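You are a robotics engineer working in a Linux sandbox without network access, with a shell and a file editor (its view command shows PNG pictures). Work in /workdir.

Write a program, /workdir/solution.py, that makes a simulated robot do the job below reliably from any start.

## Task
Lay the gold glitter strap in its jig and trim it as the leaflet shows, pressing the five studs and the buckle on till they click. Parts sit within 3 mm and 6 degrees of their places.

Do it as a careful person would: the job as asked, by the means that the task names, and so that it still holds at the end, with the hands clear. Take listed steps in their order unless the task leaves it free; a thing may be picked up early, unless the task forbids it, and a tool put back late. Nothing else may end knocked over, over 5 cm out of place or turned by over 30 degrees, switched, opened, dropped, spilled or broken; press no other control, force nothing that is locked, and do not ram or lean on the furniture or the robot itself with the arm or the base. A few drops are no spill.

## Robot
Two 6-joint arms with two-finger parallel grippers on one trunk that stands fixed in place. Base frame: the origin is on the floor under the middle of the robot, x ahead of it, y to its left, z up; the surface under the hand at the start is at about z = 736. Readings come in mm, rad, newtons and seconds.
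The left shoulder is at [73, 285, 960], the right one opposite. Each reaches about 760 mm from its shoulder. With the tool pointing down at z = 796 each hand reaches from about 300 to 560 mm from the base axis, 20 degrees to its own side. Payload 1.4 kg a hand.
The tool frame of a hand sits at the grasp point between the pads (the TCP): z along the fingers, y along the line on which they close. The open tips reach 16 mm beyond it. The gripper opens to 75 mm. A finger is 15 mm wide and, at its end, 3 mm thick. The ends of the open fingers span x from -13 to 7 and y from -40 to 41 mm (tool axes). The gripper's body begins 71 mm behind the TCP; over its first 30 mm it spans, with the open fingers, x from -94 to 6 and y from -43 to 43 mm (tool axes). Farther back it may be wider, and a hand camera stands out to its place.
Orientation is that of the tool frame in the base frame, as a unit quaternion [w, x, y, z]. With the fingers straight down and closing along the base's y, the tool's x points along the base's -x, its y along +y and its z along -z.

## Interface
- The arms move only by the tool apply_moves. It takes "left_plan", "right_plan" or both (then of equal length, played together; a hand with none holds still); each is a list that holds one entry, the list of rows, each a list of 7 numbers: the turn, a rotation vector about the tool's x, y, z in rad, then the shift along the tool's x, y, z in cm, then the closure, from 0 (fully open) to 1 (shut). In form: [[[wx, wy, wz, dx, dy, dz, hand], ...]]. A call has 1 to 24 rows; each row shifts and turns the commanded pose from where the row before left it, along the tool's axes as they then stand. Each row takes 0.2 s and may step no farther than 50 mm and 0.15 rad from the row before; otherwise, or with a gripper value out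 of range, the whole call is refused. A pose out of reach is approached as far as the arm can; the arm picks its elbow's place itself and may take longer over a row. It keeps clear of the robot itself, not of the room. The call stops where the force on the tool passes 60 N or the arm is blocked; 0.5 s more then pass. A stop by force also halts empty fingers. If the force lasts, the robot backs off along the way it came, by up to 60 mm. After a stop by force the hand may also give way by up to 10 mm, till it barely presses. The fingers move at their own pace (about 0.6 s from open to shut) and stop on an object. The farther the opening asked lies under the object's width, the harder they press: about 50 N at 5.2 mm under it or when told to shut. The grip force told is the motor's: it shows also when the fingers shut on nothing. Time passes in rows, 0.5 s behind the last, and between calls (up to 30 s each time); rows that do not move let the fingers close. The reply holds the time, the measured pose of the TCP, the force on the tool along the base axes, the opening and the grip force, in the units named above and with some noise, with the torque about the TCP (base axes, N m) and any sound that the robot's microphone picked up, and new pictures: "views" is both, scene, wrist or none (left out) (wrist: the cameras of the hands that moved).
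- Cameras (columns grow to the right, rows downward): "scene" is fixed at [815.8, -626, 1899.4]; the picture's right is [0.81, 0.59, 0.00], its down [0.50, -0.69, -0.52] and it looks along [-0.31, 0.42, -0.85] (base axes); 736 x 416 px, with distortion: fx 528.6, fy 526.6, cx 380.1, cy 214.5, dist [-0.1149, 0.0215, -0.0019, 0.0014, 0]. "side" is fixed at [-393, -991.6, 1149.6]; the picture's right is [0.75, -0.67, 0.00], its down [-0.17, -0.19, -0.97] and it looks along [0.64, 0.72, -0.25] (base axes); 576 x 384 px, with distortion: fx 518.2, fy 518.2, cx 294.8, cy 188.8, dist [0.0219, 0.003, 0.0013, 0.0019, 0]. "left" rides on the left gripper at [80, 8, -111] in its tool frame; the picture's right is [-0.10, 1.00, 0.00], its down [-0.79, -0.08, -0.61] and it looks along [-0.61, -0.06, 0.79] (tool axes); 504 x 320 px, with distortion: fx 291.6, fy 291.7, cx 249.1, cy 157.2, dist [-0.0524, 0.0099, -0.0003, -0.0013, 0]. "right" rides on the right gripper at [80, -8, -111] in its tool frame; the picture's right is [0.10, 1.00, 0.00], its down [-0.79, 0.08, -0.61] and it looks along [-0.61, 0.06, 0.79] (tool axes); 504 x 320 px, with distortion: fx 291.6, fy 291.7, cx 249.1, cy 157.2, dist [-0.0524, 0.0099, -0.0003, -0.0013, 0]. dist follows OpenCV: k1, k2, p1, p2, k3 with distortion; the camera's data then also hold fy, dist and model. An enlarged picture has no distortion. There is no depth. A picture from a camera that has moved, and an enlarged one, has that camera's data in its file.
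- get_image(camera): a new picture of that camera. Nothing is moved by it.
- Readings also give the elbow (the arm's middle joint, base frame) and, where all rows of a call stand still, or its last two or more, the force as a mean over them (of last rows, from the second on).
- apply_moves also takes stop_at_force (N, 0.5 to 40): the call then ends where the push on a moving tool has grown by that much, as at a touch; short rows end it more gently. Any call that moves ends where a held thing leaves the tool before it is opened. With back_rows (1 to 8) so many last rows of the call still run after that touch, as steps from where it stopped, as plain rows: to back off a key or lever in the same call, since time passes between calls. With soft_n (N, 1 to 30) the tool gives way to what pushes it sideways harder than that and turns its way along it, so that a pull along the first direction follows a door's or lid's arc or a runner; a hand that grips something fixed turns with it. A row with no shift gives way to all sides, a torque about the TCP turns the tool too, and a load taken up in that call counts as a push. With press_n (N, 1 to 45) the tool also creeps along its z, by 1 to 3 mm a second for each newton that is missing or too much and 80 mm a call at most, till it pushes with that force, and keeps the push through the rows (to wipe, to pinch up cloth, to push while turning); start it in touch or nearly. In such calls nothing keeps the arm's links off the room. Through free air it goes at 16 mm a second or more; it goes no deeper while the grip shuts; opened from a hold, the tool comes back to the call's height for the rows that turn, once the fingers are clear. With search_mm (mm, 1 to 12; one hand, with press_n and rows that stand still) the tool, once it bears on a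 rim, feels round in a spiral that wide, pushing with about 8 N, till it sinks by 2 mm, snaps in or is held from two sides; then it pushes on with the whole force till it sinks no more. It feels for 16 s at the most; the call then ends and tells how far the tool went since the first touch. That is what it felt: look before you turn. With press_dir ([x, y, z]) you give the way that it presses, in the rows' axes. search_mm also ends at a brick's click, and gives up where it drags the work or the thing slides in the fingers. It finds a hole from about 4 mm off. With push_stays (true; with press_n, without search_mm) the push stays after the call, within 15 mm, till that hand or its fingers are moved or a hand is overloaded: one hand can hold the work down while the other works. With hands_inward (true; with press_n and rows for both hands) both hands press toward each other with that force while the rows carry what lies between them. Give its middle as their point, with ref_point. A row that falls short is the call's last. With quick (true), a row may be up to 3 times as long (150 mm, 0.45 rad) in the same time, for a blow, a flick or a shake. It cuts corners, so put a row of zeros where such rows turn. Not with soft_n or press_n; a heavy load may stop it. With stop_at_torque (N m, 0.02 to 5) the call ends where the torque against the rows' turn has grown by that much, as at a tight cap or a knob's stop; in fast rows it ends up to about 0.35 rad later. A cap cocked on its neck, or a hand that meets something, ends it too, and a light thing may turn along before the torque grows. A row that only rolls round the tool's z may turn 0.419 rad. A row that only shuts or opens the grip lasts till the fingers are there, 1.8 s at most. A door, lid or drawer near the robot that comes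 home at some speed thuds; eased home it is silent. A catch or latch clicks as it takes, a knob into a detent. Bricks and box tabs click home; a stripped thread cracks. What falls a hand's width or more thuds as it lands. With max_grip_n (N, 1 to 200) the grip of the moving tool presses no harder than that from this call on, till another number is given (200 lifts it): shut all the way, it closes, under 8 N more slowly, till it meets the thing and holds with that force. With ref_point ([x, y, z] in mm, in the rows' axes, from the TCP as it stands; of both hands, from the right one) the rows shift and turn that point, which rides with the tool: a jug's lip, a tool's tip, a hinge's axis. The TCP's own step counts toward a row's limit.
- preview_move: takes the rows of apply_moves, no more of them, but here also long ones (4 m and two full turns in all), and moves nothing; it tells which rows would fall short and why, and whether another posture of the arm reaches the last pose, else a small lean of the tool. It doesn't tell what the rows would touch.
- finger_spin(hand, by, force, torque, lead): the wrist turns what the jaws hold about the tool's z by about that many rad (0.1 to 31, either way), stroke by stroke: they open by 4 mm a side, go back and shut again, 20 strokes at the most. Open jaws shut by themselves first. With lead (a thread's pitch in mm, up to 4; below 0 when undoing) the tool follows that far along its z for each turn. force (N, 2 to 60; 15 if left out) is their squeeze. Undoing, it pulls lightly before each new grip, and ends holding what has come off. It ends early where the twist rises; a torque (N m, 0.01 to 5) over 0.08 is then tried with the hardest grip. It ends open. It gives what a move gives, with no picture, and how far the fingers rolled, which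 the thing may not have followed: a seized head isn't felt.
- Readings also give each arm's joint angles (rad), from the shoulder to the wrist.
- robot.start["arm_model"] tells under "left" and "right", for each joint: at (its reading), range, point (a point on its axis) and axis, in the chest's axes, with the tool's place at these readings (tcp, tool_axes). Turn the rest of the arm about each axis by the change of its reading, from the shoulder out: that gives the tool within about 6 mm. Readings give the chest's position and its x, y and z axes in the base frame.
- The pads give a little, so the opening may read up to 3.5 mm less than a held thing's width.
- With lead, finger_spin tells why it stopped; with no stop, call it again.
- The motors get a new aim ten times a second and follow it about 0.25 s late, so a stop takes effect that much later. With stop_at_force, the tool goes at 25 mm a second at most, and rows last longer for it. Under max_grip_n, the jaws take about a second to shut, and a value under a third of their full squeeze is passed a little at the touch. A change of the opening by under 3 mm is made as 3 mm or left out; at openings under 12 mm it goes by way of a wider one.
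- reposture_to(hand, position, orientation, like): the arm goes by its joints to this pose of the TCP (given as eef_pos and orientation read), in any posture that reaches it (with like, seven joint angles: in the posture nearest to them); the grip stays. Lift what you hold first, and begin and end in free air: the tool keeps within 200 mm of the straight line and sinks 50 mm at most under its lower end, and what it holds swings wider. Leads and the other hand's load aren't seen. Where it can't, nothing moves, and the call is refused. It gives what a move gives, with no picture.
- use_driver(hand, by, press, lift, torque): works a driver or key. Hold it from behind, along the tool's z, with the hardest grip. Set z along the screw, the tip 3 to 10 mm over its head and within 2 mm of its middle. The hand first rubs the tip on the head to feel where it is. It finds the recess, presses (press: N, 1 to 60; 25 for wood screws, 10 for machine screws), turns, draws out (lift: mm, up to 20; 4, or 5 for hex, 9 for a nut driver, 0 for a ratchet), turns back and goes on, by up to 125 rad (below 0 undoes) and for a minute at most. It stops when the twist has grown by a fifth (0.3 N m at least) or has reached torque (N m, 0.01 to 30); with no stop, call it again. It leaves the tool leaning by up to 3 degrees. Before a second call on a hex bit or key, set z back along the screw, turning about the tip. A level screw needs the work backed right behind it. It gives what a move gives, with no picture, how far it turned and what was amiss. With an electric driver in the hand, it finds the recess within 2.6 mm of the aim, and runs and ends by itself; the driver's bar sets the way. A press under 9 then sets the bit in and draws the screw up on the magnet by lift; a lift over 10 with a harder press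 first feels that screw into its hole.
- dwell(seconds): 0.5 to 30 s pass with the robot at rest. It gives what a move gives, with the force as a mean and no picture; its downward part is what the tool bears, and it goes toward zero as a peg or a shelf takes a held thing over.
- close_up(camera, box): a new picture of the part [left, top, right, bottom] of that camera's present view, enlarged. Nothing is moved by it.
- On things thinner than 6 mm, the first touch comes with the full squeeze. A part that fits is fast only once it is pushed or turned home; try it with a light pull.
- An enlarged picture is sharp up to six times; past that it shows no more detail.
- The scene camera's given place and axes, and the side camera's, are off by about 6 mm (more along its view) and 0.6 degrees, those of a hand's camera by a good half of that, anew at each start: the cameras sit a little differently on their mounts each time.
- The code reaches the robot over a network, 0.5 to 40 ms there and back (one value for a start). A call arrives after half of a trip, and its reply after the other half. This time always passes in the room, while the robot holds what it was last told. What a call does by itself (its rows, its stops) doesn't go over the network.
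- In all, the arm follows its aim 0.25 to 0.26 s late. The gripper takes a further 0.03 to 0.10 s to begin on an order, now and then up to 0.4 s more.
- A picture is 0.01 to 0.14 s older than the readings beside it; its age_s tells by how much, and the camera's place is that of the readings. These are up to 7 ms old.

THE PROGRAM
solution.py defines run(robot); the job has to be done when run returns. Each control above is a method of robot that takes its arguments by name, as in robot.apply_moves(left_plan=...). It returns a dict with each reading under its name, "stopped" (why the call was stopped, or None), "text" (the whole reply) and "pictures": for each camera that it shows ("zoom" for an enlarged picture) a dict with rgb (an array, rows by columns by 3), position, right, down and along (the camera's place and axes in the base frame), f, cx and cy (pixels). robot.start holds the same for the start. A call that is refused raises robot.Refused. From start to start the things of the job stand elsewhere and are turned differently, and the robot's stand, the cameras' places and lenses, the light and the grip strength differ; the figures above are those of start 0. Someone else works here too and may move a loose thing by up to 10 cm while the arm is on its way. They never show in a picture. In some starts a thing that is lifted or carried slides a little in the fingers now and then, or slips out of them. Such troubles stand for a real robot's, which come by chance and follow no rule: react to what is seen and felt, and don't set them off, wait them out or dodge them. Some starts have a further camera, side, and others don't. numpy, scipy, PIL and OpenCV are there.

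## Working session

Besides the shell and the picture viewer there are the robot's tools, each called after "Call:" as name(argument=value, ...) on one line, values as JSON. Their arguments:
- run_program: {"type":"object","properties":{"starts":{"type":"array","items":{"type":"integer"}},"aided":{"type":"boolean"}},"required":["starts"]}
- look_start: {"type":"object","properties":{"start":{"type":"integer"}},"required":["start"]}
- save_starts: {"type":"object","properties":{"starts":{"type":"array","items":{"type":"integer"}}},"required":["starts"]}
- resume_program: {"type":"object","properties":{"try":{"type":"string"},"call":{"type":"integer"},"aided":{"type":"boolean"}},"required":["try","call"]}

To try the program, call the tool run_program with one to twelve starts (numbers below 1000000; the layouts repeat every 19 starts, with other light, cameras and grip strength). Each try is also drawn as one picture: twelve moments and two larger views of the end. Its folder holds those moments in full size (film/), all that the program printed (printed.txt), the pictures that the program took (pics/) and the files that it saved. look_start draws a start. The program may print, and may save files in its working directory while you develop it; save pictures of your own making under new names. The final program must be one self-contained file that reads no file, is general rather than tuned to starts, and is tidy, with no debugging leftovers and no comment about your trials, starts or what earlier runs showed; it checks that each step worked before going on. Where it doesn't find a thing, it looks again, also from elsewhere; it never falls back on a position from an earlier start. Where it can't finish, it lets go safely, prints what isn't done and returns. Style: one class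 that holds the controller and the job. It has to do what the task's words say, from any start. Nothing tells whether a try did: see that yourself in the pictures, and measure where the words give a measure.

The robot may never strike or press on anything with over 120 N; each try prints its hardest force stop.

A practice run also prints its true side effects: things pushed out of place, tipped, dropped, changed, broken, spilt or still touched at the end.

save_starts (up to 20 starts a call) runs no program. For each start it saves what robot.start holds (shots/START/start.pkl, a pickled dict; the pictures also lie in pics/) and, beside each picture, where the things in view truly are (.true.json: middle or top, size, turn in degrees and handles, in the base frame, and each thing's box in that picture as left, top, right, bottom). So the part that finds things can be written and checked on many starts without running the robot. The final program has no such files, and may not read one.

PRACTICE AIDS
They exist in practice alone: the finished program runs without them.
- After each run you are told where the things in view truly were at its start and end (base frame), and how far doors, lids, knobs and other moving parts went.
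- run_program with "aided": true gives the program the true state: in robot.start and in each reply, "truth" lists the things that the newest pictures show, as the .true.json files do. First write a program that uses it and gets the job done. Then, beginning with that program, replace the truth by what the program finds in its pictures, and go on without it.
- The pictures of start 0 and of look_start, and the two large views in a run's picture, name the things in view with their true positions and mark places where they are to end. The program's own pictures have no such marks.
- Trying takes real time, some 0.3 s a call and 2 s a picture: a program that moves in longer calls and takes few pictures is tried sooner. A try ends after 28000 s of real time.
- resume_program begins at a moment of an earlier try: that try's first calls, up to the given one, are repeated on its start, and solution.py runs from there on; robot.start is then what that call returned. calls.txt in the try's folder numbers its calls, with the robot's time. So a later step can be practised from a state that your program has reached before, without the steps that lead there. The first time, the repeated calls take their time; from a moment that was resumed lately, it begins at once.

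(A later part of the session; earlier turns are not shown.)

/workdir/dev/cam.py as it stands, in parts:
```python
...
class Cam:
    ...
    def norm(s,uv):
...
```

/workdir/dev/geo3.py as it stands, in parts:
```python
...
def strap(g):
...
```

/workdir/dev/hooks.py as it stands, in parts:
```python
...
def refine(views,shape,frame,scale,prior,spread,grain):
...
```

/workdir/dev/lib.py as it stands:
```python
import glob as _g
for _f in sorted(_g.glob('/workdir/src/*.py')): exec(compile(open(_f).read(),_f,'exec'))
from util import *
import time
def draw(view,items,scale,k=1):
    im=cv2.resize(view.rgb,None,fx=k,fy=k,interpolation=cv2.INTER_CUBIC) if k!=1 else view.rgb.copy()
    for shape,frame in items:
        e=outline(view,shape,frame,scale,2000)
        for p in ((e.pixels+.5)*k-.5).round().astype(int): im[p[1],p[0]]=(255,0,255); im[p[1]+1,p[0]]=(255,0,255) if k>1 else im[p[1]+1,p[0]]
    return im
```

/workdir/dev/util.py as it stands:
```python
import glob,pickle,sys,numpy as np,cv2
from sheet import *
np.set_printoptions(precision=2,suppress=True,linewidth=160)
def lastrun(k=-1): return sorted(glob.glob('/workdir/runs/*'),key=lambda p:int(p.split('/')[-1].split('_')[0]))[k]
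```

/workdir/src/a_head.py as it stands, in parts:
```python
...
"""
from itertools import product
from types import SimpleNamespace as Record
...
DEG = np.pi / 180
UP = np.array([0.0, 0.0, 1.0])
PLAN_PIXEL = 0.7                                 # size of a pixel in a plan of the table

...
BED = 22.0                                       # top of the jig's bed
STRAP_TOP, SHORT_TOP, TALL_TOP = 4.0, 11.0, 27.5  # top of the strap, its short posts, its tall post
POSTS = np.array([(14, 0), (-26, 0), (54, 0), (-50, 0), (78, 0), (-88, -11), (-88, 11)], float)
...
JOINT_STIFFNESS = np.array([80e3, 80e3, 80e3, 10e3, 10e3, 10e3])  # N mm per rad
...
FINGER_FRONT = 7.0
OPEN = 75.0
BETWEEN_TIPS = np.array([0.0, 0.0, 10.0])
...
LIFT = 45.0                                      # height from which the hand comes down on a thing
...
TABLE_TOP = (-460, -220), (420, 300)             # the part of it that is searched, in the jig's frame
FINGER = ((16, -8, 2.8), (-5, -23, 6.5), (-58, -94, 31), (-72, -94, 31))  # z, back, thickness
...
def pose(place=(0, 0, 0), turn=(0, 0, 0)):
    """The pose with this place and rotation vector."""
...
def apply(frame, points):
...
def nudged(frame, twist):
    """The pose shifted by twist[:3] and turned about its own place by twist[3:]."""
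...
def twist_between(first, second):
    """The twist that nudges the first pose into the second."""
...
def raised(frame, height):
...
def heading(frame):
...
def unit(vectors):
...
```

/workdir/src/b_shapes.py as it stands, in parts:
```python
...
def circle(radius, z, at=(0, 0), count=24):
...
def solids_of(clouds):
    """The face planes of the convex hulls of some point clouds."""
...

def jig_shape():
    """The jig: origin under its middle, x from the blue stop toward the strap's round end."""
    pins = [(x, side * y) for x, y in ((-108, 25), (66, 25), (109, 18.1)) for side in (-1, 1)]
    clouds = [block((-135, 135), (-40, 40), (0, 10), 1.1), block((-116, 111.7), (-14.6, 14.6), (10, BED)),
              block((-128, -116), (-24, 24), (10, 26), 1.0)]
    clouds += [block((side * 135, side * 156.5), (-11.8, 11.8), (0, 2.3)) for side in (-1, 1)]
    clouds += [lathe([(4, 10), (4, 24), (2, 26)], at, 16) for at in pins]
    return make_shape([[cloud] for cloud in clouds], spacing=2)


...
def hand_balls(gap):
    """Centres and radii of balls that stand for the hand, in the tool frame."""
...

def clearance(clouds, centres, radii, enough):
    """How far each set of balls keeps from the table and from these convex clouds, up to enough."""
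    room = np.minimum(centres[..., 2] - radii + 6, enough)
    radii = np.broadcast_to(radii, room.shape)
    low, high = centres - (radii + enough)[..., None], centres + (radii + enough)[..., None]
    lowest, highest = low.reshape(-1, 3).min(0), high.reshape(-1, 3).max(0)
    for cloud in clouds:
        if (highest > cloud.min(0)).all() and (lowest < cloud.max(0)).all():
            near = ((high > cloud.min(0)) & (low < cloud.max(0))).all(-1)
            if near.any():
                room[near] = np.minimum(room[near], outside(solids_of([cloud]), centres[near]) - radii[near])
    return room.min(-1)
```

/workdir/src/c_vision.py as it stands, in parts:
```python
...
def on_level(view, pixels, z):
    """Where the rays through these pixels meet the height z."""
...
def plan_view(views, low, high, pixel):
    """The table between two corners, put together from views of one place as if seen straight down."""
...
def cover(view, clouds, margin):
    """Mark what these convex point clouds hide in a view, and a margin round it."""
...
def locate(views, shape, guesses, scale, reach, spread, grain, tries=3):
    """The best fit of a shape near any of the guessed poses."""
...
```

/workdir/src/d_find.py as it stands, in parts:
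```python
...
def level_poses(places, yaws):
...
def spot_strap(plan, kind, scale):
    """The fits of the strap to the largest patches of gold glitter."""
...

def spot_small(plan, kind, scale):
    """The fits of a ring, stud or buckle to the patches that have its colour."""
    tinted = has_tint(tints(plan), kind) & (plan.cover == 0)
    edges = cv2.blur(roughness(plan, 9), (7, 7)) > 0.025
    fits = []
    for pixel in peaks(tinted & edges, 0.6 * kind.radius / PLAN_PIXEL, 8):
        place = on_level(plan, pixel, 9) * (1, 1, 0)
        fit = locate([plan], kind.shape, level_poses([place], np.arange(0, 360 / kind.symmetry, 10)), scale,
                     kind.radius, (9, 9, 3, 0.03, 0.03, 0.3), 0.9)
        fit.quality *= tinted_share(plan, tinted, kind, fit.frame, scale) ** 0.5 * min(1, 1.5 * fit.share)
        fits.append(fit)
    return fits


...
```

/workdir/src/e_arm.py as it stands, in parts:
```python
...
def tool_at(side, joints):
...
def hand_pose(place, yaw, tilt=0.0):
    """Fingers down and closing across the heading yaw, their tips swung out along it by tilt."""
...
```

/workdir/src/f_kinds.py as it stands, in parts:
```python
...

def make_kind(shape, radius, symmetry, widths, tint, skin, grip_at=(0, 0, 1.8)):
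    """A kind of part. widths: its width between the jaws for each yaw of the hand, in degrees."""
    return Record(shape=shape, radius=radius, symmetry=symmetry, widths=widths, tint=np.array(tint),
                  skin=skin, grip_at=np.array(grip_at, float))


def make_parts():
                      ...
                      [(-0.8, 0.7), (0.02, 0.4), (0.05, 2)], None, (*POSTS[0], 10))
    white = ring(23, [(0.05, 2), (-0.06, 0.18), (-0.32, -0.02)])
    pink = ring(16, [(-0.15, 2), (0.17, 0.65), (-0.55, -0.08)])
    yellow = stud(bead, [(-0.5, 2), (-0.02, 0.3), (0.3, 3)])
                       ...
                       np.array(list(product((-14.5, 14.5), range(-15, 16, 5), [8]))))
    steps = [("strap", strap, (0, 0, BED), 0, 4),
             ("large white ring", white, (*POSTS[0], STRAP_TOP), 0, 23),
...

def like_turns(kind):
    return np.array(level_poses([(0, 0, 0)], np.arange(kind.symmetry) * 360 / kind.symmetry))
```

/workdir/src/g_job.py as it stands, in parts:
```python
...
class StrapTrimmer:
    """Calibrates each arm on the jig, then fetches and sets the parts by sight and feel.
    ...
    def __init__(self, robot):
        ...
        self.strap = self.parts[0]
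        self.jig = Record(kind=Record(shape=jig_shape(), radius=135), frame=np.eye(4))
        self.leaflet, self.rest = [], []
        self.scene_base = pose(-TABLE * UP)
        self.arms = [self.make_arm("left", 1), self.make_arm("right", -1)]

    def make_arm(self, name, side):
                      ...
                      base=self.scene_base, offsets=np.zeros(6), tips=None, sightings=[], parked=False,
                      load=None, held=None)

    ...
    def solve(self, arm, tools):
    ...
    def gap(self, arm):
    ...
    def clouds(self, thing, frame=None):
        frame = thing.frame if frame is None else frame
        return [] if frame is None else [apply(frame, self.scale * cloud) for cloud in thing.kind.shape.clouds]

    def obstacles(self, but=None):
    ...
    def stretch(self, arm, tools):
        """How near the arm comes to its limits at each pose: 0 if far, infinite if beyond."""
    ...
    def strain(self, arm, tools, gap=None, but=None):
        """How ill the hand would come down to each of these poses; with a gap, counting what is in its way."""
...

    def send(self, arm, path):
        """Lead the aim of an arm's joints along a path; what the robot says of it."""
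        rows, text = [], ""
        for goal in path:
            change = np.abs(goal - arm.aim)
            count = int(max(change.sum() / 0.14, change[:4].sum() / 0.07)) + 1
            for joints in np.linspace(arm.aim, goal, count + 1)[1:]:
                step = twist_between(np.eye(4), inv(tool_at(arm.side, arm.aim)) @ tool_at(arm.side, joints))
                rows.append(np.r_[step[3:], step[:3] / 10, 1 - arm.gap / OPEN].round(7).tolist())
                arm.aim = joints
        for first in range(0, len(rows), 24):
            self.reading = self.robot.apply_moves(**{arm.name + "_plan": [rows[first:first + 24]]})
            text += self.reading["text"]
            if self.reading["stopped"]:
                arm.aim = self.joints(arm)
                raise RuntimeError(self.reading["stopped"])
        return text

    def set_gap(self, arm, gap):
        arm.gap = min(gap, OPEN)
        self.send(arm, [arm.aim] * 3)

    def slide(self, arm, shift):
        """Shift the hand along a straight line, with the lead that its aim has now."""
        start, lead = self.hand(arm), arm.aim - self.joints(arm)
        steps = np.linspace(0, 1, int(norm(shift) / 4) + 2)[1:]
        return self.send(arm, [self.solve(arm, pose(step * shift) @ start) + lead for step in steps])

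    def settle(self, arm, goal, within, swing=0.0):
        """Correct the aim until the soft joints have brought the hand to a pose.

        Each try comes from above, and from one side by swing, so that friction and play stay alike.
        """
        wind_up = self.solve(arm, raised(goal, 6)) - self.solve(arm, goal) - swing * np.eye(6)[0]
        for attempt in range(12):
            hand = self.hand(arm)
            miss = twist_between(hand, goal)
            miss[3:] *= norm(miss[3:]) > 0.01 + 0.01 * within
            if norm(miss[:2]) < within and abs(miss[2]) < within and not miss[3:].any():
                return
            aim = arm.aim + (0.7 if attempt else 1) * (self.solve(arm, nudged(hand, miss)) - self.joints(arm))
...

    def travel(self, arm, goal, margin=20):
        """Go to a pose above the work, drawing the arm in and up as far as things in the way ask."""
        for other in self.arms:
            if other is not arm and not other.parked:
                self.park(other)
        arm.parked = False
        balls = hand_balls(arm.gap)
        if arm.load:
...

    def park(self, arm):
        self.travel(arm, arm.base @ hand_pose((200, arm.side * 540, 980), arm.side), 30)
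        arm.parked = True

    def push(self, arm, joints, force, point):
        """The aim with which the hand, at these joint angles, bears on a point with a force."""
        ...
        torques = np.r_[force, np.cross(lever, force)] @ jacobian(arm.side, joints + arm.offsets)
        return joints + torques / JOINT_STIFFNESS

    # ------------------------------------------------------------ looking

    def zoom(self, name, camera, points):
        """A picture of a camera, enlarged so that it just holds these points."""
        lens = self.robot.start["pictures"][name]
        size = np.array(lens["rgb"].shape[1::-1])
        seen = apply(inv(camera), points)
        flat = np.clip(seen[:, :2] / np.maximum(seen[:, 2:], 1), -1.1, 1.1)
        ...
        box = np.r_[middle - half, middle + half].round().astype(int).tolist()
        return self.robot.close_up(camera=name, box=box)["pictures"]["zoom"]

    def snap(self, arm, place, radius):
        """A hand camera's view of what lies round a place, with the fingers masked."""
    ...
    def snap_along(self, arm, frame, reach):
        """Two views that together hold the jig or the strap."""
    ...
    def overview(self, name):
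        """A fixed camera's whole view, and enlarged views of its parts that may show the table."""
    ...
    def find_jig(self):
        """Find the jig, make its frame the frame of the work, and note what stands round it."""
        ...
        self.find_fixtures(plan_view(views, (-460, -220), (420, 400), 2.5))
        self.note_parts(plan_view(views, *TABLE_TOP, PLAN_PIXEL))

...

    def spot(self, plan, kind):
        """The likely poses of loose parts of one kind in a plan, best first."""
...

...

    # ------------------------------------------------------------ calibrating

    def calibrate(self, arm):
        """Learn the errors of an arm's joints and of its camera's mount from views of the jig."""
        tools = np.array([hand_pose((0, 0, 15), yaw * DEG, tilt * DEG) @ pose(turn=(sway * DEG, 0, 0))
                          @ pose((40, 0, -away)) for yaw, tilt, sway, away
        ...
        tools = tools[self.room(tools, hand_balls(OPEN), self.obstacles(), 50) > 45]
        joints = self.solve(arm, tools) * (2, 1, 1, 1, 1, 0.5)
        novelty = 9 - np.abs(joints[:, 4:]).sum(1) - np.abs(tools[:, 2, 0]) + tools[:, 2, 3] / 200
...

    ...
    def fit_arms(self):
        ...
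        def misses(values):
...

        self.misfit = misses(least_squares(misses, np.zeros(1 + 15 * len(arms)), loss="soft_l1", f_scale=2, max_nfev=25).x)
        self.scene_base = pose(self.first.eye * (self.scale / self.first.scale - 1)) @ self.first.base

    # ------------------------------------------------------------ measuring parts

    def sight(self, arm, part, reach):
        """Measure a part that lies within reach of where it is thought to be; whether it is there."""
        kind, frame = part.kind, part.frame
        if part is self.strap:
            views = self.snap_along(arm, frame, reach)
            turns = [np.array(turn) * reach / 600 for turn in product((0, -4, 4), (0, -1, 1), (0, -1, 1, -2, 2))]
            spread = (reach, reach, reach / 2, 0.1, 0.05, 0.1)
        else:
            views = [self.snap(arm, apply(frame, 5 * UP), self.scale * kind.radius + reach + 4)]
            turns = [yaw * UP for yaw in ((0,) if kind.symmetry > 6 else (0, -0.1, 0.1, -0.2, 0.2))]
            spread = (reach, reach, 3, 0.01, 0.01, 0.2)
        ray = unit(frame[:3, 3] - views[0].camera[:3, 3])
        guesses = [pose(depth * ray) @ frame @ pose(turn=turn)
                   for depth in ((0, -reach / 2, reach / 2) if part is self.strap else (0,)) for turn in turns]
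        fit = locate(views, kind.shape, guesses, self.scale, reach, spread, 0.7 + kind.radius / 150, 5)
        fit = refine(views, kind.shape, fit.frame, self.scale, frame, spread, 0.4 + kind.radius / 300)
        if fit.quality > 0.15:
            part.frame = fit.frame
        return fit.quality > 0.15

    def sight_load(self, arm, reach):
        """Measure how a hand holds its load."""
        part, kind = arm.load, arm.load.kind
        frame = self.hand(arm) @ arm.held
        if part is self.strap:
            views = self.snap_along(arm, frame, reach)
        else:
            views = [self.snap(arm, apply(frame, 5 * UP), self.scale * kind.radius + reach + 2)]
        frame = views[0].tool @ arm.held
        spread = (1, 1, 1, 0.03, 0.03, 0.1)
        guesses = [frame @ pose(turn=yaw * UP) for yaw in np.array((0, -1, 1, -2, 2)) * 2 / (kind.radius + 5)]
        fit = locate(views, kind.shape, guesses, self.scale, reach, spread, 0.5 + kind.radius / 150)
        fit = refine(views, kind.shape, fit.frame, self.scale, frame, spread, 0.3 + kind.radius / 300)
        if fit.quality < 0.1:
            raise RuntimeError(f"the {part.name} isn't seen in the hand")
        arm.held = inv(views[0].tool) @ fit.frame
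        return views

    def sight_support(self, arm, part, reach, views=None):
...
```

```bash
cd /workdir && cp -r src bak/src_v1 && python3 - <<'E'
import re
p='src/g_job.py'; s=open(p).read()
head=s[:s.index('    # ------------------------------------------------------------ measuring parts')]
head=head.replace('''        self.leaflet, self.rest = [], []
''','''        self.leaflet, self.rest, self.ruled_out = [], [], []
''')
head=head.replace("load=None, held=None)","load=None, gripped=None, held=None)")
a=head.index('    def send(self'); b=head.index('    def travel(self')
head=head[:a]+'''    def send(self, arm, path):
        """Lead the aim of an arm's joints along a path."""
        rows = []
        for goal in path:
            change = np.abs(goal - arm.aim)
            count = int(max(change.sum() / 0.14, change[:4].sum() / 0.07)) + 1
            for joints in np.linspace(arm.aim, goal, count + 1)[1:]:
                step = twist_between(np.eye(4), inv(tool_at(arm.side, arm.aim)) @ tool_at(arm.side, joints))
                rows.append(np.r_[step[3:], step[:3] / 10, 1 - arm.gap / OPEN].round(7).tolist())
                arm.aim = joints
        for first in range(0, len(rows), 24):
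            self.reading = self.listen(self.robot.apply_moves(**{arm.name + "_plan": [rows[first:first + 24]]}))
            if self.reading["stopped"]:
                arm.aim = self.joints(arm)
                raise RuntimeError(self.reading["stopped"])

    def listen(self, reply):
        """Note the snap of a part that goes home, and the pop of one that comes off."""
        for sound in re.findall("snap|pop", str(reply.get("heard"))):
            nearest = min((part for part in self.parts if part.clicks), key=lambda part: min(
                norm(apply(self.hand(arm), BETWEEN_TIPS)[:2] - self.seat(part)[:2, 3]) for arm in self.arms))
            nearest.clicked = sound == "snap"
        return reply

    def set_gap(self, arm, gap):
        arm.gap = min(gap, OPEN)
        self.send(arm, [arm.aim] * 3)

    def slide(self, arm, shift):
        """Shift the hand along a straight line, with the lead that its aim has now."""
        start, lead = self.hand(arm), arm.aim - self.joints(arm)
        steps = np.linspace(0, 1, int(norm(shift) / 5) + 2)[1:]
        self.send(arm, [self.solve(arm, pose(step * shift) @ start) + lead for step in steps])

    def settle(self, arm, goal, within):
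        """Correct the aim until the soft joints have brought the hand to a pose.

        Each try comes from above, so that the friction stays alike.
        """
        wind_up = self.solve(arm, raised(goal, 6)) - self.solve(arm, goal)
        for attempt in range(8):
            hand = self.hand(arm)
            miss = twist_between(hand, goal)
            miss[3:] *= norm(miss[3:]) > 0.01 + 0.005 * within
            if norm(miss[:2]) < within and abs(miss[2]) < within and not miss[3:].any():
                return
            aim = arm.aim + (0.7 if attempt else 1) * (self.solve(arm, nudged(hand, miss)) - self.joints(arm))
            self.send(arm, [aim + wind_up, aim])
        if norm(miss[:3]) > within + 5:
            raise RuntimeError("the hand can't get to its place")

'''+head[b:]
head=head.replace('''        return joints + torques / JOINT_STIFFNESS
''','''        return joints + torques / JOINT_STIFFNESS

    def wrist_step(self, arm, shift, yaw):
        """The turn of the wrist's joints alone that shifts the load sideways and turns it about the vertical."""
        joints, load = self.joints(arm), self.hand(arm) @ arm.held
        effects = np.array([twist_between(load, self.hand(arm, joints + 1e-4 * step) @ arm.held) * 1e4
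                            for step in np.eye(6)[3:]])
        return np.r_[0, 0, 0, np.linalg.solve(effects[:, (0, 1, 5)].T, (*shift[:2], yaw))]
''')
head=head.replace('return self.robot.close_up(camera=name, box=box)["pictures"]["zoom"]','return self.listen(self.robot.close_up(camera=name, box=box))["pictures"]["zoom"]')
a=head.index('    def spot(self'); b=head.index('    # ------------------------------------------------------------ calibrating')
head=head[:a]+'''    def spot(self, plan, kind, thorough=False):
        """The likely poses of loose parts of one kind in a plan, best first; if thorough, also on the jig."""
        plan = Record(**{**vars(plan), "cover": plan.cover.copy()})
        cover(plan, self.leaflet[:1], 3)
        if kind is self.strap.kind:
            fits = spot_strap(plan, kind, self.scale)
        else:
            known = [part for part in self.parts[1:] if part.seated] + [self.jig, self.strap] * (not thorough)
            cover(plan, self.rest * (not thorough) + [cloud for thing in known for cloud in self.clouds(thing)], 1)
            fits = spot_small(plan, kind, self.scale, (0, 10, BED + STRAP_TOP) if thorough else (0,))
        frames = []
        for fit in sorted(fits, key=lambda fit: -fit.quality):
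            if fit.quality > 0.18 and all(norm(fit.frame[:3, 3] - frame[:3, 3]) > kind.radius for frame in frames):
                frames.append(fit.frame)
        return frames

    def note_parts(self, views):
        """Note where the loose parts show in a fixed camera's views."""
        plan, spotted = plan_view(views, *TABLE_TOP, PLAN_PIXEL), {}
        for part in self.parts:
            if not part.seated:
                if id(part.kind) not in spotted:
                    wrong = [place for kind, place in self.ruled_out if kind is part.kind]
                    spotted[id(part.kind)] = iter([frame for frame in self.spot(plan, part.kind)
                                                   if all(norm(frame[:3, 3] - place) > 12 for place in wrong)])
                part.frame = next(spotted[id(part.kind)], part.frame)

    def look_round(self, arm, part, place, thorough=False):
        """Look for a part round a place with a hand's camera; whether it is there."""
        plan = plan_view([self.snap(arm, place, 400)], place[:2] - 140, place[:2] + 140, PLAN_PIXEL)
        for frame in sorted(self.spot(plan, part.kind, thorough)[:3], key=lambda frame: norm(frame[:3, 3] - place)):
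            if self.sight(arm, part, frame, 10):
                return True
        return False

    def viewpoints(self, arm, place, sways, distances):
        """The free poses from which a hand's camera sees a place."""
        tools = np.array([hand_pose(place, yaw * DEG, tilt * DEG) @ pose(turn=(sway * DEG, 0, 0)) @ pose((40, 0, -away))
                          for yaw, tilt, sway, away in product(range(0, 360, 15), (-15, 0, 15, 30), sways, distances)])
        tools = tools[self.stretch(arm, tools) < 2]
        return tools[self.room(tools, hand_balls(OPEN), self.obstacles(), 50) > 45] if len(tools) else tools

    def find(self, part):
        """Search for a missing part: by the scene camera, then all over the table by the hands' cameras."""
        self.park()
        self.note_parts(self.overview("scene"))
        for arm in self.arms[::-1]:
            for x, y in product(range(-350, 351, 140)[::arm.side], (-130, 0, 130)):
                if part.frame is not None:
                    return
                place = np.array([x, y, 0.0])
                tools = self.viewpoints(arm, place, (0,), (110, 180))
                if len(tools) and arm.side * apply(inv(arm.base), place)[1] > -60:
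                    arm.gap = OPEN
                    self.travel(arm, tools[(self.strain(arm, tools) + self.solve(arm, tools)[:, 5] ** 2).argmin()], 45)
                    self.look_round(arm, part, place, True)
        if part.frame is None:
            self.ruled_out.clear()
            raise RuntimeError(f"the {part.name} is nowhere to be seen")

'''+head[b:]
head=head.replace("self.note_parts(plan_view(views, *TABLE_TOP, PLAN_PIXEL))","self.note_parts(views)")
a=head.index('        tools = np.array([hand_pose((0, 0, 15)'); b=head.index('        joints = self.solve(arm, tools) * (2')
head=head[:a]+'        tools = self.viewpoints(arm, (0, 0, 15), (-20, 0, 20), (110, 180))\n'+head[b:]
head=head.replace("self.misfit = misses(","misses(")
head=head.replace('''        for other in self.arms:
            if other is not arm and not other.parked:
                self.park(other)
        arm.parked = False
''','''        self.park(but=arm)
        arm.parked = False
''')
head=head.replace('''    def park(self, arm):
        self.travel(arm, arm.base @ hand_pose((200, arm.side * 540, 980), arm.side), 30)
        arm.parked = True
''','''    def park(self, but=None):
        for arm in self.arms:
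            if arm is not but and not arm.parked:
                self.travel(arm, arm.base @ hand_pose((200, arm.side * 540, 980), arm.side), 30)
                arm.parked = True
''')
head=head.replace('''        frame = thing.frame if frame is None else frame
''','''        if frame is None:
            frame = self.seat(thing) if thing.seated and thing is not self.strap else thing.frame
''')
head=head.replace("radius=135), frame=np.eye(4))","radius=135), frame=np.eye(4), seated=False)")
open(p,'w').write(head)
open('src/h_job.py','w').write('''    # ------------------------------------------------------------ measuring parts

    def views_of(self, arm, part, frame, reach):
        if part is self.strap:
            return self.snap_along(arm, frame, reach)
        return [self.snap(arm, apply(frame, 5 * UP), self.scale * part.kind.radius + reach + 3)]

    def sight(self, arm, part, frame, reach):
        """Measure a part that should lie within reach of a pose; whether it is there."""
        kind, views = part.kind, self.views_of(arm, part, frame, reach)
        for view, other in product(views, self.parts[part.step + 1:]):
            cover(view, self.clouds(other) * other.seated, 1.5)
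        if part is self.strap:
            turns = [np.array(turn) * reach / 600 for turn in product((0, -4, 4), (0, -1, 1), (0, -1, 1, -2, 2))]
            depths, spread = (0, -reach / 2, reach / 2), (reach, reach, reach / 2, 0.1, 0.05, 0.1)
        else:
            turns = [yaw * UP for yaw in ((0,) if kind.round else (0, -0.12, 0.12, -0.25, 0.25, -0.4, 0.4))]
            depths, spread = (0,), (reach, reach, 3, 0.01, 0.01, 0.001 if kind.round else 0.2)
        ray = unit(frame[:3, 3] - views[0].camera[:3, 3])
        guesses = [pose(depth * ray) @ frame @ pose(turn=turn) for depth in depths for turn in turns]
        fit = locate(views, kind.shape, guesses, self.scale, reach, spread, 0.7 + kind.radius / 150, 5)
        fit = refine(views, kind.shape, fit.frame, self.scale, frame, spread, 0.4 + kind.radius / 300)
        if fit.quality > GOOD_FIT:
            part.frame = fit.frame
        return fit.quality > GOOD_FIT

    def sight_load(self, arm):
        """Measure how a hand holds its load, which may have slid or tipped between the fingers."""
        part, kind = arm.load, arm.load.kind
        views = self.views_of(arm, part, self.hand(arm) @ arm.held, 5)
        tool, grain = views[0].tool, 0.3 + kind.radius / 300
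        spread = (1.5, 1.5, 1.5, 0.015, 0.015, 0.001 if kind.round else 0.1)
        yaws = (0,) if kind.round else np.array((0, -1, 1, -2, 2, -3, 3)) * 2 / (kind.radius + 5)
        pivot = pose(apply(arm.held, self.scale * kind.grip_at + 3 * UP))
        fits = []
        for tips, reach in (((0,), 4), (np.arange(-4, 5) * 2 / (kind.radius + 10), 10)):
            guesses = [tool @ pivot @ pose(turn=(0, tip, 0)) @ inv(pivot) @ arm.gripped @ pose(turn=yaw * UP)
                       for tip in tips for yaw in yaws]
            prior = locate(views, kind.shape, guesses, self.scale, reach, spread, 1.8 * grain, reach // 2).frame
            fits.append(refine(views, kind.shape, prior, self.scale, prior if fits else guesses[0], spread, grain))
        slid = fits[1].quality > 1.15 * fits[0].quality
        if fits[int(slid)].quality < GOOD_FIT:
            raise RuntimeError(f"the {part.name} isn't seen in the hand")
        arm.held = inv(tool) @ fits[int(slid)].frame
        if slid:
            arm.gripped = arm.held

    def sight_seat(self, arm, part):
        """Measure what a part is set on: the jig, or the strap with the studs that are fast on it."""
        if part is self.strap:
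            support, shape, prior = self.jig, self.jig.kind.shape, np.eye(4)
            views = self.snap_along(arm, prior, 10)
            hiding = [] if arm.load else self.clouds(part)
        else:
            support, prior = self.strap, pose(self.scale * self.strap.place)
            fast = [other for other in self.parts if other.clicked and other is not part]
            shape = joined(support.kind.shape, [(other.kind.shape, other.place) for other in fast])
            views = [self.snap(arm, apply(support.frame, self.scale * part.place * (1, 1, 0)), 65)]
            hiding = [cloud for other in self.parts[1:] if other.seated and not other.clicked
                      for cloud in self.clouds(other)]
        for view in views:
            cover(view, hiding + (self.clouds(part, view.tool @ arm.held) if arm.load else []), 1.5)
        spread = (5, 5, 4, 0.01, 0.01, 0.015)
        fit = locate(views, shape, [support.frame, prior], self.scale, 7, spread, 1.0)
        fit = refine(views, shape, fit.frame, self.scale, prior, spread, 0.6)
        if fit.quality < GOOD_FIT:
            raise RuntimeError(f"the seat of the {part.name} isn't seen")
        support.frame = fit.frame

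    def seat(self, part):
        support = self.jig if part is self.strap else self.strap
        return support.frame @ pose(self.scale * part.place, part.yaw * UP)

    def off_seat(self, part, frame):
        """How far a pose of a part is shifted and turned from its seat."""
        seat, period = self.seat(part), 2 * np.pi / part.kind.symmetry
        yaw = (heading(inv(seat) @ frame) + period / 2) % period - period / 2
        return frame[:3, 3] - seat[:3, 3], 0.0 if part.kind.round else yaw

    # ------------------------------------------------------------ planning

    def grip_costs(self, arm, part, frame, opening):
        """The strain of each way to hold a part at a pose, with the fingers opened by so much."""
        grips = grips_on(part.kind, self.scale)
        costs = np.zeros(grips.tools.shape[:2])
        for width in set(grips.widths):
            tools = frame @ grips.tools[grips.widths == width]
            costs[grips.widths == width] = self.strain(arm, tools.reshape(-1, 4, 4), width + opening, part).reshape(
                tools.shape[:2])
        return costs + grips.costs[:, None]

    def free_spots(self, part):
        """Poses on the bare table where a part can wait for another grip."""
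        ends, yaws = (np.linspace(-105, 105, 8), range(0, 360, 30)) if part is self.strap else ([0], [0])
        spots = np.array(level_poses(product(range(-280, 281, 40), range(-140, 101, 30), [0]), yaws))
        centres = spots[:, None, :3, 3] + spots[:, None, :3, 0] * np.c_[ends] + 20 * UP
        room = clearance(self.obstacles(part), centres, min(part.kind.radius, 20), 30, floor=False)
        return spots[(room >= min(25, room.max())) & (centres[..., 1].min(1) > -165)]

    def plan(self, part):
        """The easiest way to take a part to its seat, or to a spot from where that is easier."""
        grips, spots = grips_on(part.kind, self.scale), self.free_spots(part)
        tools = spots[:, None, None] @ grips.tools[:, ::part.kind.symmetry // 12 or 1]
        at_seat = [2 * self.grip_costs(arm, part, self.seat(part), 6).min(1) for arm in self.arms]
        at_spots = [self.strain(arm, tools.reshape(-1, 4, 4)).reshape(tools.shape[:3]).min(2) for arm in self.arms]
        onward = np.hstack([spot + seat for spot, seat in zip(at_spots, at_seat)]).min(1) + 2.5 * 3 ** part.halts
        moves = []
        for arm, seat, spot in zip(self.arms, at_seat, at_spots):
            here = self.grip_costs(arm, part, part.frame, 12)
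            costs = here.min(1) + np.vstack([seat, 0.3 * spot + onward[:, None]])
            stop, way = np.unravel_index(costs.argmin(), costs.shape)
            moves.append(Record(cost=costs.min(), arm=arm, tool=grips.tools[way, here[way].argmin()],
                                width=grips.widths[way], halt=spots[stop - 1] if stop else None))
        move = min(moves, key=lambda move: move.cost)
        if np.isinf(move.cost):
            part.frame = None
            raise RuntimeError(f"the {part.name} is out of reach")
        return move

    def plan_in_place(self, part, frame):
        """The easiest grip on a part at a pose, if it may be with the arm that is at work."""
        grips = grips_on(part.kind, self.scale)
        costs = np.array([self.grip_costs(arm, part, frame, 10) + 1.5 * arm.parked for arm in self.arms])
        side, way, turn = np.unravel_index(costs.argmin(), costs.shape)
        return Record(arm=self.arms[side], tool=grips.tools[way, turn], width=grips.widths[way])

    def easiest(self, arm, frames):
        """The strain of the easiest way to bring the load to any of these poses, and the load's pose for it."""
        frames = (frames[:, None] @ like_turns(arm.load.kind)).reshape(-1, 4, 4)
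        costs = self.strain(arm, frames @ inv(arm.held), self.gap(arm) + 7, arm.load)
        return costs.min(), frames[costs.argmin()]

    # ------------------------------------------------------------ handling parts

    def fetch(self, part):
        """Go to a loose part and lift it; if it lies otherwise than thought, only note how it lies."""
        move, planned = self.plan(part), part.frame
        arm = move.arm
        arm.gap = OPEN
        self.travel(arm, raised(planned @ move.tool, LIFT))
        if not (self.sight(arm, part, planned, 25) if part is self.strap else
                any(self.look_round(arm, part, planned[:3, 3], thorough) for thorough in (False, True))):
            self.ruled_out.append((part.kind, planned[:3, 3]))
            part.frame = None
            return
        frames = part.frame @ like_turns(part.kind)
        part.frame = frames[np.abs(frames - planned).sum((1, 2)).argmin()]
        if norm(twist_between(planned, part.frame) * (1, 1, 1, 60, 60, 60)) < 18:
            self.grasp(move, part)
            part.halt = move.halt
            self.slide(arm, LIFT * UP)

    def grasp(self, move, part):
        arm = move.arm
        arm.gap = min(move.width + 14, OPEN)
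        for height, within, reach in ((28 if part is self.strap else 18, 2, 8), (4, 1.5, 4)):
            self.settle(arm, raised(part.frame @ move.tool, height), within)
            if not self.sight(arm, part, part.frame, reach):
                raise RuntimeError(f"the {part.name} isn't under the fingers")
            self.settle(arm, raised(part.frame @ move.tool, height), 2.5)
        self.settle(arm, part.frame @ move.tool, 1.2)
        self.set_gap(arm, 0)
        if not max(2.0, move.width - 5) < self.gap(arm) < move.width + 2:
            raise RuntimeError(f"the fingers missed the {part.name}")
        held = inv(self.hand(arm)) @ part.frame
        arm.load = part
        arm.gripped = arm.held = pose((0, -apply(held, self.scale * part.kind.grip_at)[1], 0)) @ held

    def release(self, arm):
        part = arm.load
        self.send(arm, [self.joints(arm)])
        part.frame, arm.load = self.hand(arm) @ arm.held, None
        self.set_gap(arm, self.gap(arm) + 9)
        self.slide(arm, LIFT * UP)

    def set_down(self, arm, spots):
        """Leave the load on the table."""
        cost, frame = self.easiest(arm, spots)
        if np.isinf(cost):
            raise RuntimeError(f"there is no place to leave the {arm.load.name}")
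        self.travel(arm, raised(frame @ inv(arm.held), LIFT))
        self.settle(arm, raised(frame @ inv(arm.held), 7), 2.5)
        self.slide(arm, -13 * UP)
        arm.load.halts += 1
        self.release(arm)

    def deliver(self, arm, part):
        """Bring the load to its halt or, if this grip allows it, into its seat."""
        self.sight_load(arm)
        halt, part.halt = part.halt, None
        if halt is not None:
            return self.set_down(arm, halt[None])
        cost, frame = self.easiest(arm, self.seat(part)[None])
        if cost > 8 * 2 ** part.halts:
            return self.set_down(arm, self.free_spots(part))
        self.travel(arm, raised(frame @ inv(arm.held), LIFT))
        self.engage(arm, part, inv(self.seat(part)) @ frame)
        part.seated = True
        if part.clicks:
            self.press(arm, part, self.hand(arm) @ arm.held, 42)
        else:
            self.bed_in(arm, part)
        self.release(arm)

    def engage(self, arm, part, turn):
        """Dab the load lightly on its seat, correcting by what the camera sees, until it sinks in."""
        top = self.scale * part.slide
        for height, within in ((top + 10, 2.5), (top + 4, 1.5)):
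            self.settle(arm, raised(self.seat(part) @ turn @ inv(arm.held), height), within)
            self.sight_load(arm)
            self.sight_seat(arm, part)
        touch = raised(self.seat(part) @ turn, top)
        self.settle(arm, raised(touch @ inv(arm.held), 3), 1.2)
        lead = arm.aim - self.joints(arm)
        path = [self.solve(arm, raised(touch @ inv(arm.held), height)) + lead for height in (13, 13, 7, 3, 0, -3)]
        forces = [-3 * UP, *circle(1, -3, count=6), -3 * UP]
        path = np.array(path + [self.push(arm, path[-1], force, touch[:3, 3]) for force in forces])
        aims = [np.zeros(3)] * 4 + [*circle(1.2, 0, count=4), *circle(2.2, 0, count=6)]
        for attempt, aim in enumerate(aims):
            self.send(arm, path if attempt else path[3:])
            self.sight_seat(arm, part)
            hand = self.hand(arm)
            shift, yaw = self.off_seat(part, hand @ arm.held)
            if norm(shift[:2]) + abs(yaw) * part.span < 2.5 and shift[2] < top - 2.3:
                return
            ray = (hand @ arm.held - hand @ arm.mount)[:3, 3]
            shift = shift + ray * np.clip(top - shift[2], -2, 2) / ray[2]
            path += self.wrist_step(arm, 0.7 * (aim - shift), -0.7 * yaw)
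        raise RuntimeError(f"the {part.name} doesn't go into its seat")

    def bed_in(self, arm, part):
        """Push the strap or a ring gently down into its seat, and turn it straight."""
        self.slide(arm, -max(0, self.off_seat(part, self.hand(arm) @ arm.held)[0][2]) * UP)
        for _ in range(5):
            self.sight_load(arm)
            self.sight_seat(arm, part)
            yaw = self.off_seat(part, self.hand(arm) @ arm.held)[1]
            if abs(yaw) < 1.5 * DEG:
                break
            self.send(arm, [arm.aim + self.wrist_step(arm, (0, 0), -yaw)])

    def press(self, arm, part, frame, most):
        """Bear down on a part ever harder till it clicks, then ease off without pulling."""
        joints, point = self.joints(arm), apply(inv(self.hand(arm)), frame[:3, 3])
        for force in range(10, most + 1, 8):
            self.send(arm, [self.push(arm, joints, -force * UP, frame[:3, 3])])
            if part.clicked:
                break
        for force in (force / 2, force / 5):
            self.send(arm, [self.push(arm, self.joints(arm), -force * UP, apply(self.hand(arm), point))])

    def press_on_top(self, part):
        """Press a part that stands on its posts home with the tips of the nearly shut fingers."""
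        height = self.scale * (part.kind.height - part.kind.grip_at[2]) + 2.5
        move = self.plan_in_place(part, raised(self.seat(part), height))
        arm = move.arm
        arm.gap = 5
        self.travel(arm, raised(self.seat(part) @ move.tool, LIFT))
        for lift, within in ((14, 2.5), (5, 1.5)):
            self.settle(arm, raised(self.seat(part) @ move.tool, height + lift), within)
            self.sight_seat(arm, part)
        self.settle(arm, raised(self.seat(part) @ move.tool, height + 3), 1.2)
        self.slide(arm, -7 * UP)
        self.press(arm, part, raised(self.seat(part), height), 66)
        self.send(arm, [self.joints(arm)])
        self.slide(arm, LIFT * UP)

    def inspect(self, part):
        """Whether a part sits as it should; if it doesn't, see to it."""
        move = self.plan_in_place(part, self.seat(part))
        arm = move.arm
        arm.gap = OPEN
        self.travel(arm, raised(self.seat(part) @ move.tool, LIFT))
        self.sight_seat(arm, part)
        seen = self.sight(arm, part, self.seat(part), 8)
        shift, yaw = self.off_seat(part, part.frame)
        if not part.clicked and (not seen or norm(shift[:2]) > 4 or shift[2] > 6):
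            part.seated, part.frame = False, part.frame if seen else None
        elif part.clicks and not part.clicked:
            self.press_on_top(part)
        elif not part.clicks and abs(yaw) > 4 * DEG:
            self.grasp(move, part)
            self.bed_in(arm, part)
            self.release(arm)
        else:
            return True
        return False

    # ------------------------------------------------------------ the job

    def advance(self, part):
        """Do the next thing that a part needs; whether it needs nothing more."""
        holders = [arm for arm in self.arms if arm.load]
        if holders:
            self.deliver(holders[0], part)
        elif part.seated:
            return self.inspect(part)
        elif part.frame is None:
            self.find(part)
        else:
            self.fetch(part)
        return False

    def back_off(self):
        """After a trouble: stop pushing, see whether the load is still there, and draw the hand up."""
        for arm in self.arms:
            if not arm.parked:
                self.send(arm, [self.joints(arm)] * 3)
                if arm.load and self.gap(arm) < 2:
                    arm.load.frame, arm.load.seated, arm.load = None, False, None
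                if arm.load and arm.load.seated:
                    return self.release(arm)
                if not arm.load:
                    self.set_gap(arm, self.gap(arm) + 9)
                if self.hand(arm)[2, 3] < 2 * LIFT:
                    self.slide(arm, LIFT * UP)

    def complete(self, part):
        troubles = 0
        for _ in range(30):
            try:
                if self.advance(part):
                    return
            except RuntimeError as trouble:
                print(f"Trouble with the {part.name}: {trouble}")
                troubles += 1
                self.back_off()
                if troubles > 6:
                    break
        raise RuntimeError(f"the {part.name} can't be set")

    def work(self):
        self.find_jig()
        for arm in self.arms[::-1]:
            self.calibrate(arm)
        for part in self.parts + self.parts[::-1]:
            self.complete(part)
        self.park()


def run(robot):
    StrapTrimmer(robot).work()
''')
p='src/a_head.py'; s=open(p).read()
s=s.replace('from itertools','import re\nfrom itertools')
s=s.replace("PLAN_PIXEL = 0.7 ","GOOD_FIT = 0.22                                  # share of a shape's outline that has to lie on edges\nPLAN_PIXEL = 0.7 ")
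open(p,'w').write(s)
p='src/b_shapes.py'; s=open(p).read()
s=s.replace('''def jig_shape():''','''def joined(shape, others):
    """A shape together with others, each given with its place on it."""
    pieces = [(shape, 0)] + others
    clouds = [cloud + place for piece, place in pieces for cloud in piece.clouds]
    edges = {key: np.concatenate([vars(piece)[key] for piece, _ in pieces])
             for key in ("along", "faces", "drawn", "length")}
    return Record(points=np.vstack([piece.points + place for piece, place in pieces]), solids=solids_of(clouds),
                  clouds=clouds, **edges)


def jig_shape():''')
s=s.replace('''def clearance(clouds, centres, radii, enough):
    """How far each set of balls keeps from the table and from these convex clouds, up to enough."""
    room = np.minimum(centres[..., 2] - radii + 6, enough)''','''def clearance(clouds, centres, radii, enough, floor=True):
    """How far each set of balls keeps from these convex clouds and from the table, up to enough."""
    room = np.minimum(centres[..., 2] - radii + (6 if floor else np.inf), enough)''')
open(p,'w').write(s)
p='src/d_find.py'; s=open(p).read()
s=s.replace("def spot_small(plan, kind, scale):","def spot_small(plan, kind, scale, levels):")
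s=s.replace('''        place = on_level(plan, pixel, 9) * (1, 1, 0)
        fit = locate([plan], kind.shape, level_poses([place], np''','''        places = [on_level(plan, pixel, scale * level + 9) - 9 * UP for level in levels]
        places = places[:1] + [place for place in places[1:] if (np.abs(place[:2]) < (150, 50)).all()]
        fit = locate([plan], kind.shape, level_poses(places, np''')
open(p,'w').write(s)
p='src/f_kinds.py'; s=open(p).read()
s=s.replace("grip_at=(0, 0, 1.8)","grip_at=(0, 0, 2.3)")
s=s.replace('''                  skin=skin, grip_at=np.array(grip_at, float))''','''                  skin=skin, grip_at=np.array(grip_at, float), round=symmetry > 6, height=shape.points[:, 2].max())''')
a=s.index('    steps = ['); b=s.index('def like_turns')
s=s[:a]+'''    steps = [("strap", strap, (0.3, 0, BED), 0, 5.5, 100),
             ("large white ring", white, (*POSTS[0], STRAP_TOP), 0, 23, 0),
             ("small pink ring", pink, (*POSTS[0], STRAP_TOP + 8), 30, 15, 0),
             ("yellow stud", yellow, (*POSTS[0], STRAP_TOP + 16), 0, 7.4, 0),
             ("first teal stud", teal, (*POSTS[1], STRAP_TOP), 0, 7, 0),
             ("second teal stud", teal, (*POSTS[2], STRAP_TOP), 0, 7, 0),
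             ("first red stud", red, (*POSTS[3], STRAP_TOP), 0, 7, 0),
             ("second red stud", red, (*POSTS[4], STRAP_TOP), 0, 7, 0),
             ("buckle", buckle, (*POSTS[5:].mean(0), STRAP_TOP), 0, 7, 11)]
    return [Record(step=step, name=name, kind=kind, place=np.array(place, float), yaw=yaw * DEG, slide=slide,
                   span=span, clicks=step > 2, frame=None, halt=None, halts=0, seated=False, clicked=False)
            for step, (name, kind, place, yaw, slide, span) in enumerate(steps)]


def grips_on(kind, scale):
    """The ways to hold a part: the tool's poses in the part's frame, one for each turn that looks alike."""
    tools, widths, costs = [], [], []
    for (yaw, width), tilt, shift in product(kind.widths.items(), (0, -10, -20, 10, 20, 30, 40),
                                             (0, -4, 4) if kind.round else (0,)):
        on_pad = np.array([-0.5 + 0.12 * tilt + shift, 0, 16])
        lowest = np.array([FINGER_FRONT if tilt > 0 else FINGER[0][1], 0, 16])
        tool = hand_pose((0, 0, 0), 0, tilt * DEG)
        tool[:3, 3] = -apply(tool, on_pad)[0], 0, -apply(tool, lowest)[2]
        tools.append(pose(scale * kind.grip_at, yaw * DEG * UP) @ like_turns(kind) @ tool)
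        widths.append(scale * width)
        costs.append(abs(shift) / 4)
    return Record(tools=np.array(tools), widths=np.array(widths), costs=np.array(costs))


'''+s[b:]
open(p,'w').write(s)
E
cat > dev/plans.py <<'E'
from lib import *
W=pickle.load(open('dev/worlds.pkl','rb'))
class Fake:
    def __init__(s,l): s.start=pickle.load(open(f'shots/{l}/start.pkl','rb'))
def world(l):
    j=StrapTrimmer(Fake(l)); w=W[l]; j.scene_base=w['base']; j.scale=w['scale']; j.leaflet=w['leaflet']; j.rest=w['rest']
    for a in j.arms: a.base=w['base']
    for p,f in zip(j.parts,w['frames']): p.frame=f
    return j
if __name__=='__main__':
  for l in list(map(int,sys.argv[1:])) or range(19):
    j=world(l); print(l,end=' '); t=time.time()
    for p in j.parts:
        while p.frame is not None:
            try: m=j.plan(p)
            except RuntimeError: print('FAIL',end=' '); break
            print(f'{m.arm.name[0]}{m.cost:.1f}/{np.arcsin(-m.tool[2,0])/DEG:.0f}',end=' ' if m.halt is None else f'>{m.halt[0,3]:.0f},{m.halt[1,3]:.0f}>')
            if m.halt is None: break
            p.frame=m.halt; p.halts+=1
        p.frame=j.seat(p); p.seated=True
    print(round(time.time()-t))
E
python3 dev/plans.py
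```

```text
Traceback (most recent call last):
  File "/workdir/dev/plans.py", line 1, in <module>
    from lib import *
  File "/workdir/dev/lib.py", line 2, in <module>
    for _f in sorted(_g.glob('/workdir/src/*.py')): exec(compile(open(_f).read(),_f,'exec'))
                                                         ~~~~~~~^^^^^^^^^^^^^^^^^^^^^^^^^^^
  File "/workdir/src/h_job.py", line 3
    def views_of(self, arm, part, frame, reach):
IndentationError: unexpected indent
```

```bash
cd /workdir && python3 - <<'E'
s=open('dev/lib.py').read()
s=s.replace("for _f in sorted(_g.glob('/workdir/src/*.py')): exec(compile(open(_f).read(),_f,'exec'))","open('/tmp/all.py','w').write(''.join(open(_f).read() for _f in sorted(_g.glob('/workdir/src/*.py')))); exec(compile(open('/tmp/all.py').read(),'/tmp/all.py','exec'))")
open('dev/lib.py','w').write(s)
E
python3 dev/plans.py
```

```text
0 l2.5/-0>-120,-140>r0.0/-0 r1.9/-20 r0.1/-0 r0.0/-0 r2.1/-10 r0.0/-0 r2.8/20 r0.0/-0 r3.7/-0>-80,-140>l1.2/-20 2
1 l0.1/-0 l3.2/20 l5.3/30>-280,-140>l0.1/-0 l0.0/-0 l0.0/-0 r7.2/40>40,-140>l0.0/-0 r2.5/-0>160,-140>l0.0/-0 l6.9/30>-280,-140>l0.0/-0 l0.7/10 3
2 l1.3/10 l0.9/-10 r2.7/-0>40,-110>l0.2/-0 r7.3/40>-120,-140>l0.0/-0 r2.9/-10>40,-110>l0.0/-0 l0.9/-0 l0.0/-0 l1.9/-10 r2.5/-0>80,-140>l0.0/-0 3
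3 l2.9/10>-240,-140>r0.3/-10 r0.0/-0 r0.0/-0 r0.0/-0 r0.0/-0 r0.9/-10 r0.1/-0 r0.0/-0 r1.7/10 2
4 l0.0/-0 r0.0/-0 r0.3/-10 r0.1/-0 r2.5/-0>-40,-140>l0.0/-0 r0.0/-0 r2.5/-0>-40,-140>l0.0/-0 r2.1/-20 r2.5/-0>-40,-140>l0.0/-0 4
5 r0.3/-0 r0.3/-10 r0.1/-0 r0.1/-0 r0.8/-0 r0.0/-0 r1.7/-10 r0.0/-0 l2.8/20 2
6 l8.8/-10>-280,-140>r6.2/30 r5.5/30>-40,-140>r0.0/-0 r0.0/-0 r0.0/-0 r0.2/-0 r0.0/-0 r0.2/-0 r0.0/-0 r2.8/20 3
7 l0.0/-0 r4.8/20 r1.5/-10 l0.0/-0 l0.0/-0 r0.0/-0 r2.5/-0>-40,-140>l0.0/-0 r0.1/-0 r2.5/-0>0,-140>l0.0/-0 4
8 l0.0/-0 r0.3/-10 r0.0/-0 l0.0/-0 r0.1/-0 r0.0/-0 r0.0/-0 r0.0/-0 r0.7/10 3
9 l0.0/-0 l0.1/-0 r2.5/-0>80,-140>l0.0/-0 l0.0/-0 l2.0/-20 l0.0/-0 r3.3/-20>80,-140>l0.0/-0 r2.5/-0>80,-140>l0.0/-0 l0.0/-0 4
10 l0.0/-0 l0.0/-0 r0.0/-0 r0.0/-0 r0.1/-0 r0.0/-0 r1.3/10 r0.0/-0 l0.0/-0 3
11 l0.6/-10 l0.0/-0 r0.0/-0 r0.0/-0 r0.0/-0 r0.2/-0 r0.0/-0 r0.0/-0 r0.9/10 4
12 l0.2/-0 l5.6/30>-160,70>l0.3/-10 r2.7/-10>-40,-140>l0.0/-0 r5.3/30>-120,-140>l0.0/-0 l0.0/-0 l2.4/10 l0.0/-0 l4.6/20 l0.1/-0 4
13 l0.1/-0 r1.4/10 r0.0/-0 l0.0/-0 r0.0/-0 r0.0/-0 r0.0/-0 r0.0/-0 r0.7/10 4
14 l3.1/20 r1.4/-20 r2.9/20 r1.6/-20 r5.9/-20>-40,-140>l1.2/-20 r0.3/-10 r3.4/-20>-40,-140>l0.4/-10 l2.5/-0>-40,-140>r0.0/-0 r2.6/-0>0,-140>l0.1/-0 4
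15 l0.9/10 r1.1/-10 r0.7/-10 l0.0/-0 r1.2/-10 r0.3/-10 r2.1/-20 r2.7/-20 l0.0/-0 3
16 l2.5/-0>-200,-140>r0.0/-0 r0.0/-0 r0.0/-0 r0.0/-0 r0.0/-0 r5.2/10 r1.5/-0 r0.1/-0 r2.8/20 3
17 l0.5/-0 r2.5/-0>0,-140>l0.0/-0 l0.3/-0 r7.2/30>-80,-140>l0.0/-0 l0.0/-0 r1.9/-20 l3.8/-20 r0.9/-10 r10.5/40>160,-140>l0.0/-0 3
18 l0.0/-0 r2.8/20 r0.0/-0 r0.0/-0 l0.0/-0 r0.0/-0 l0.0/-0 r0.0/-0 l0.0/-0 4
```

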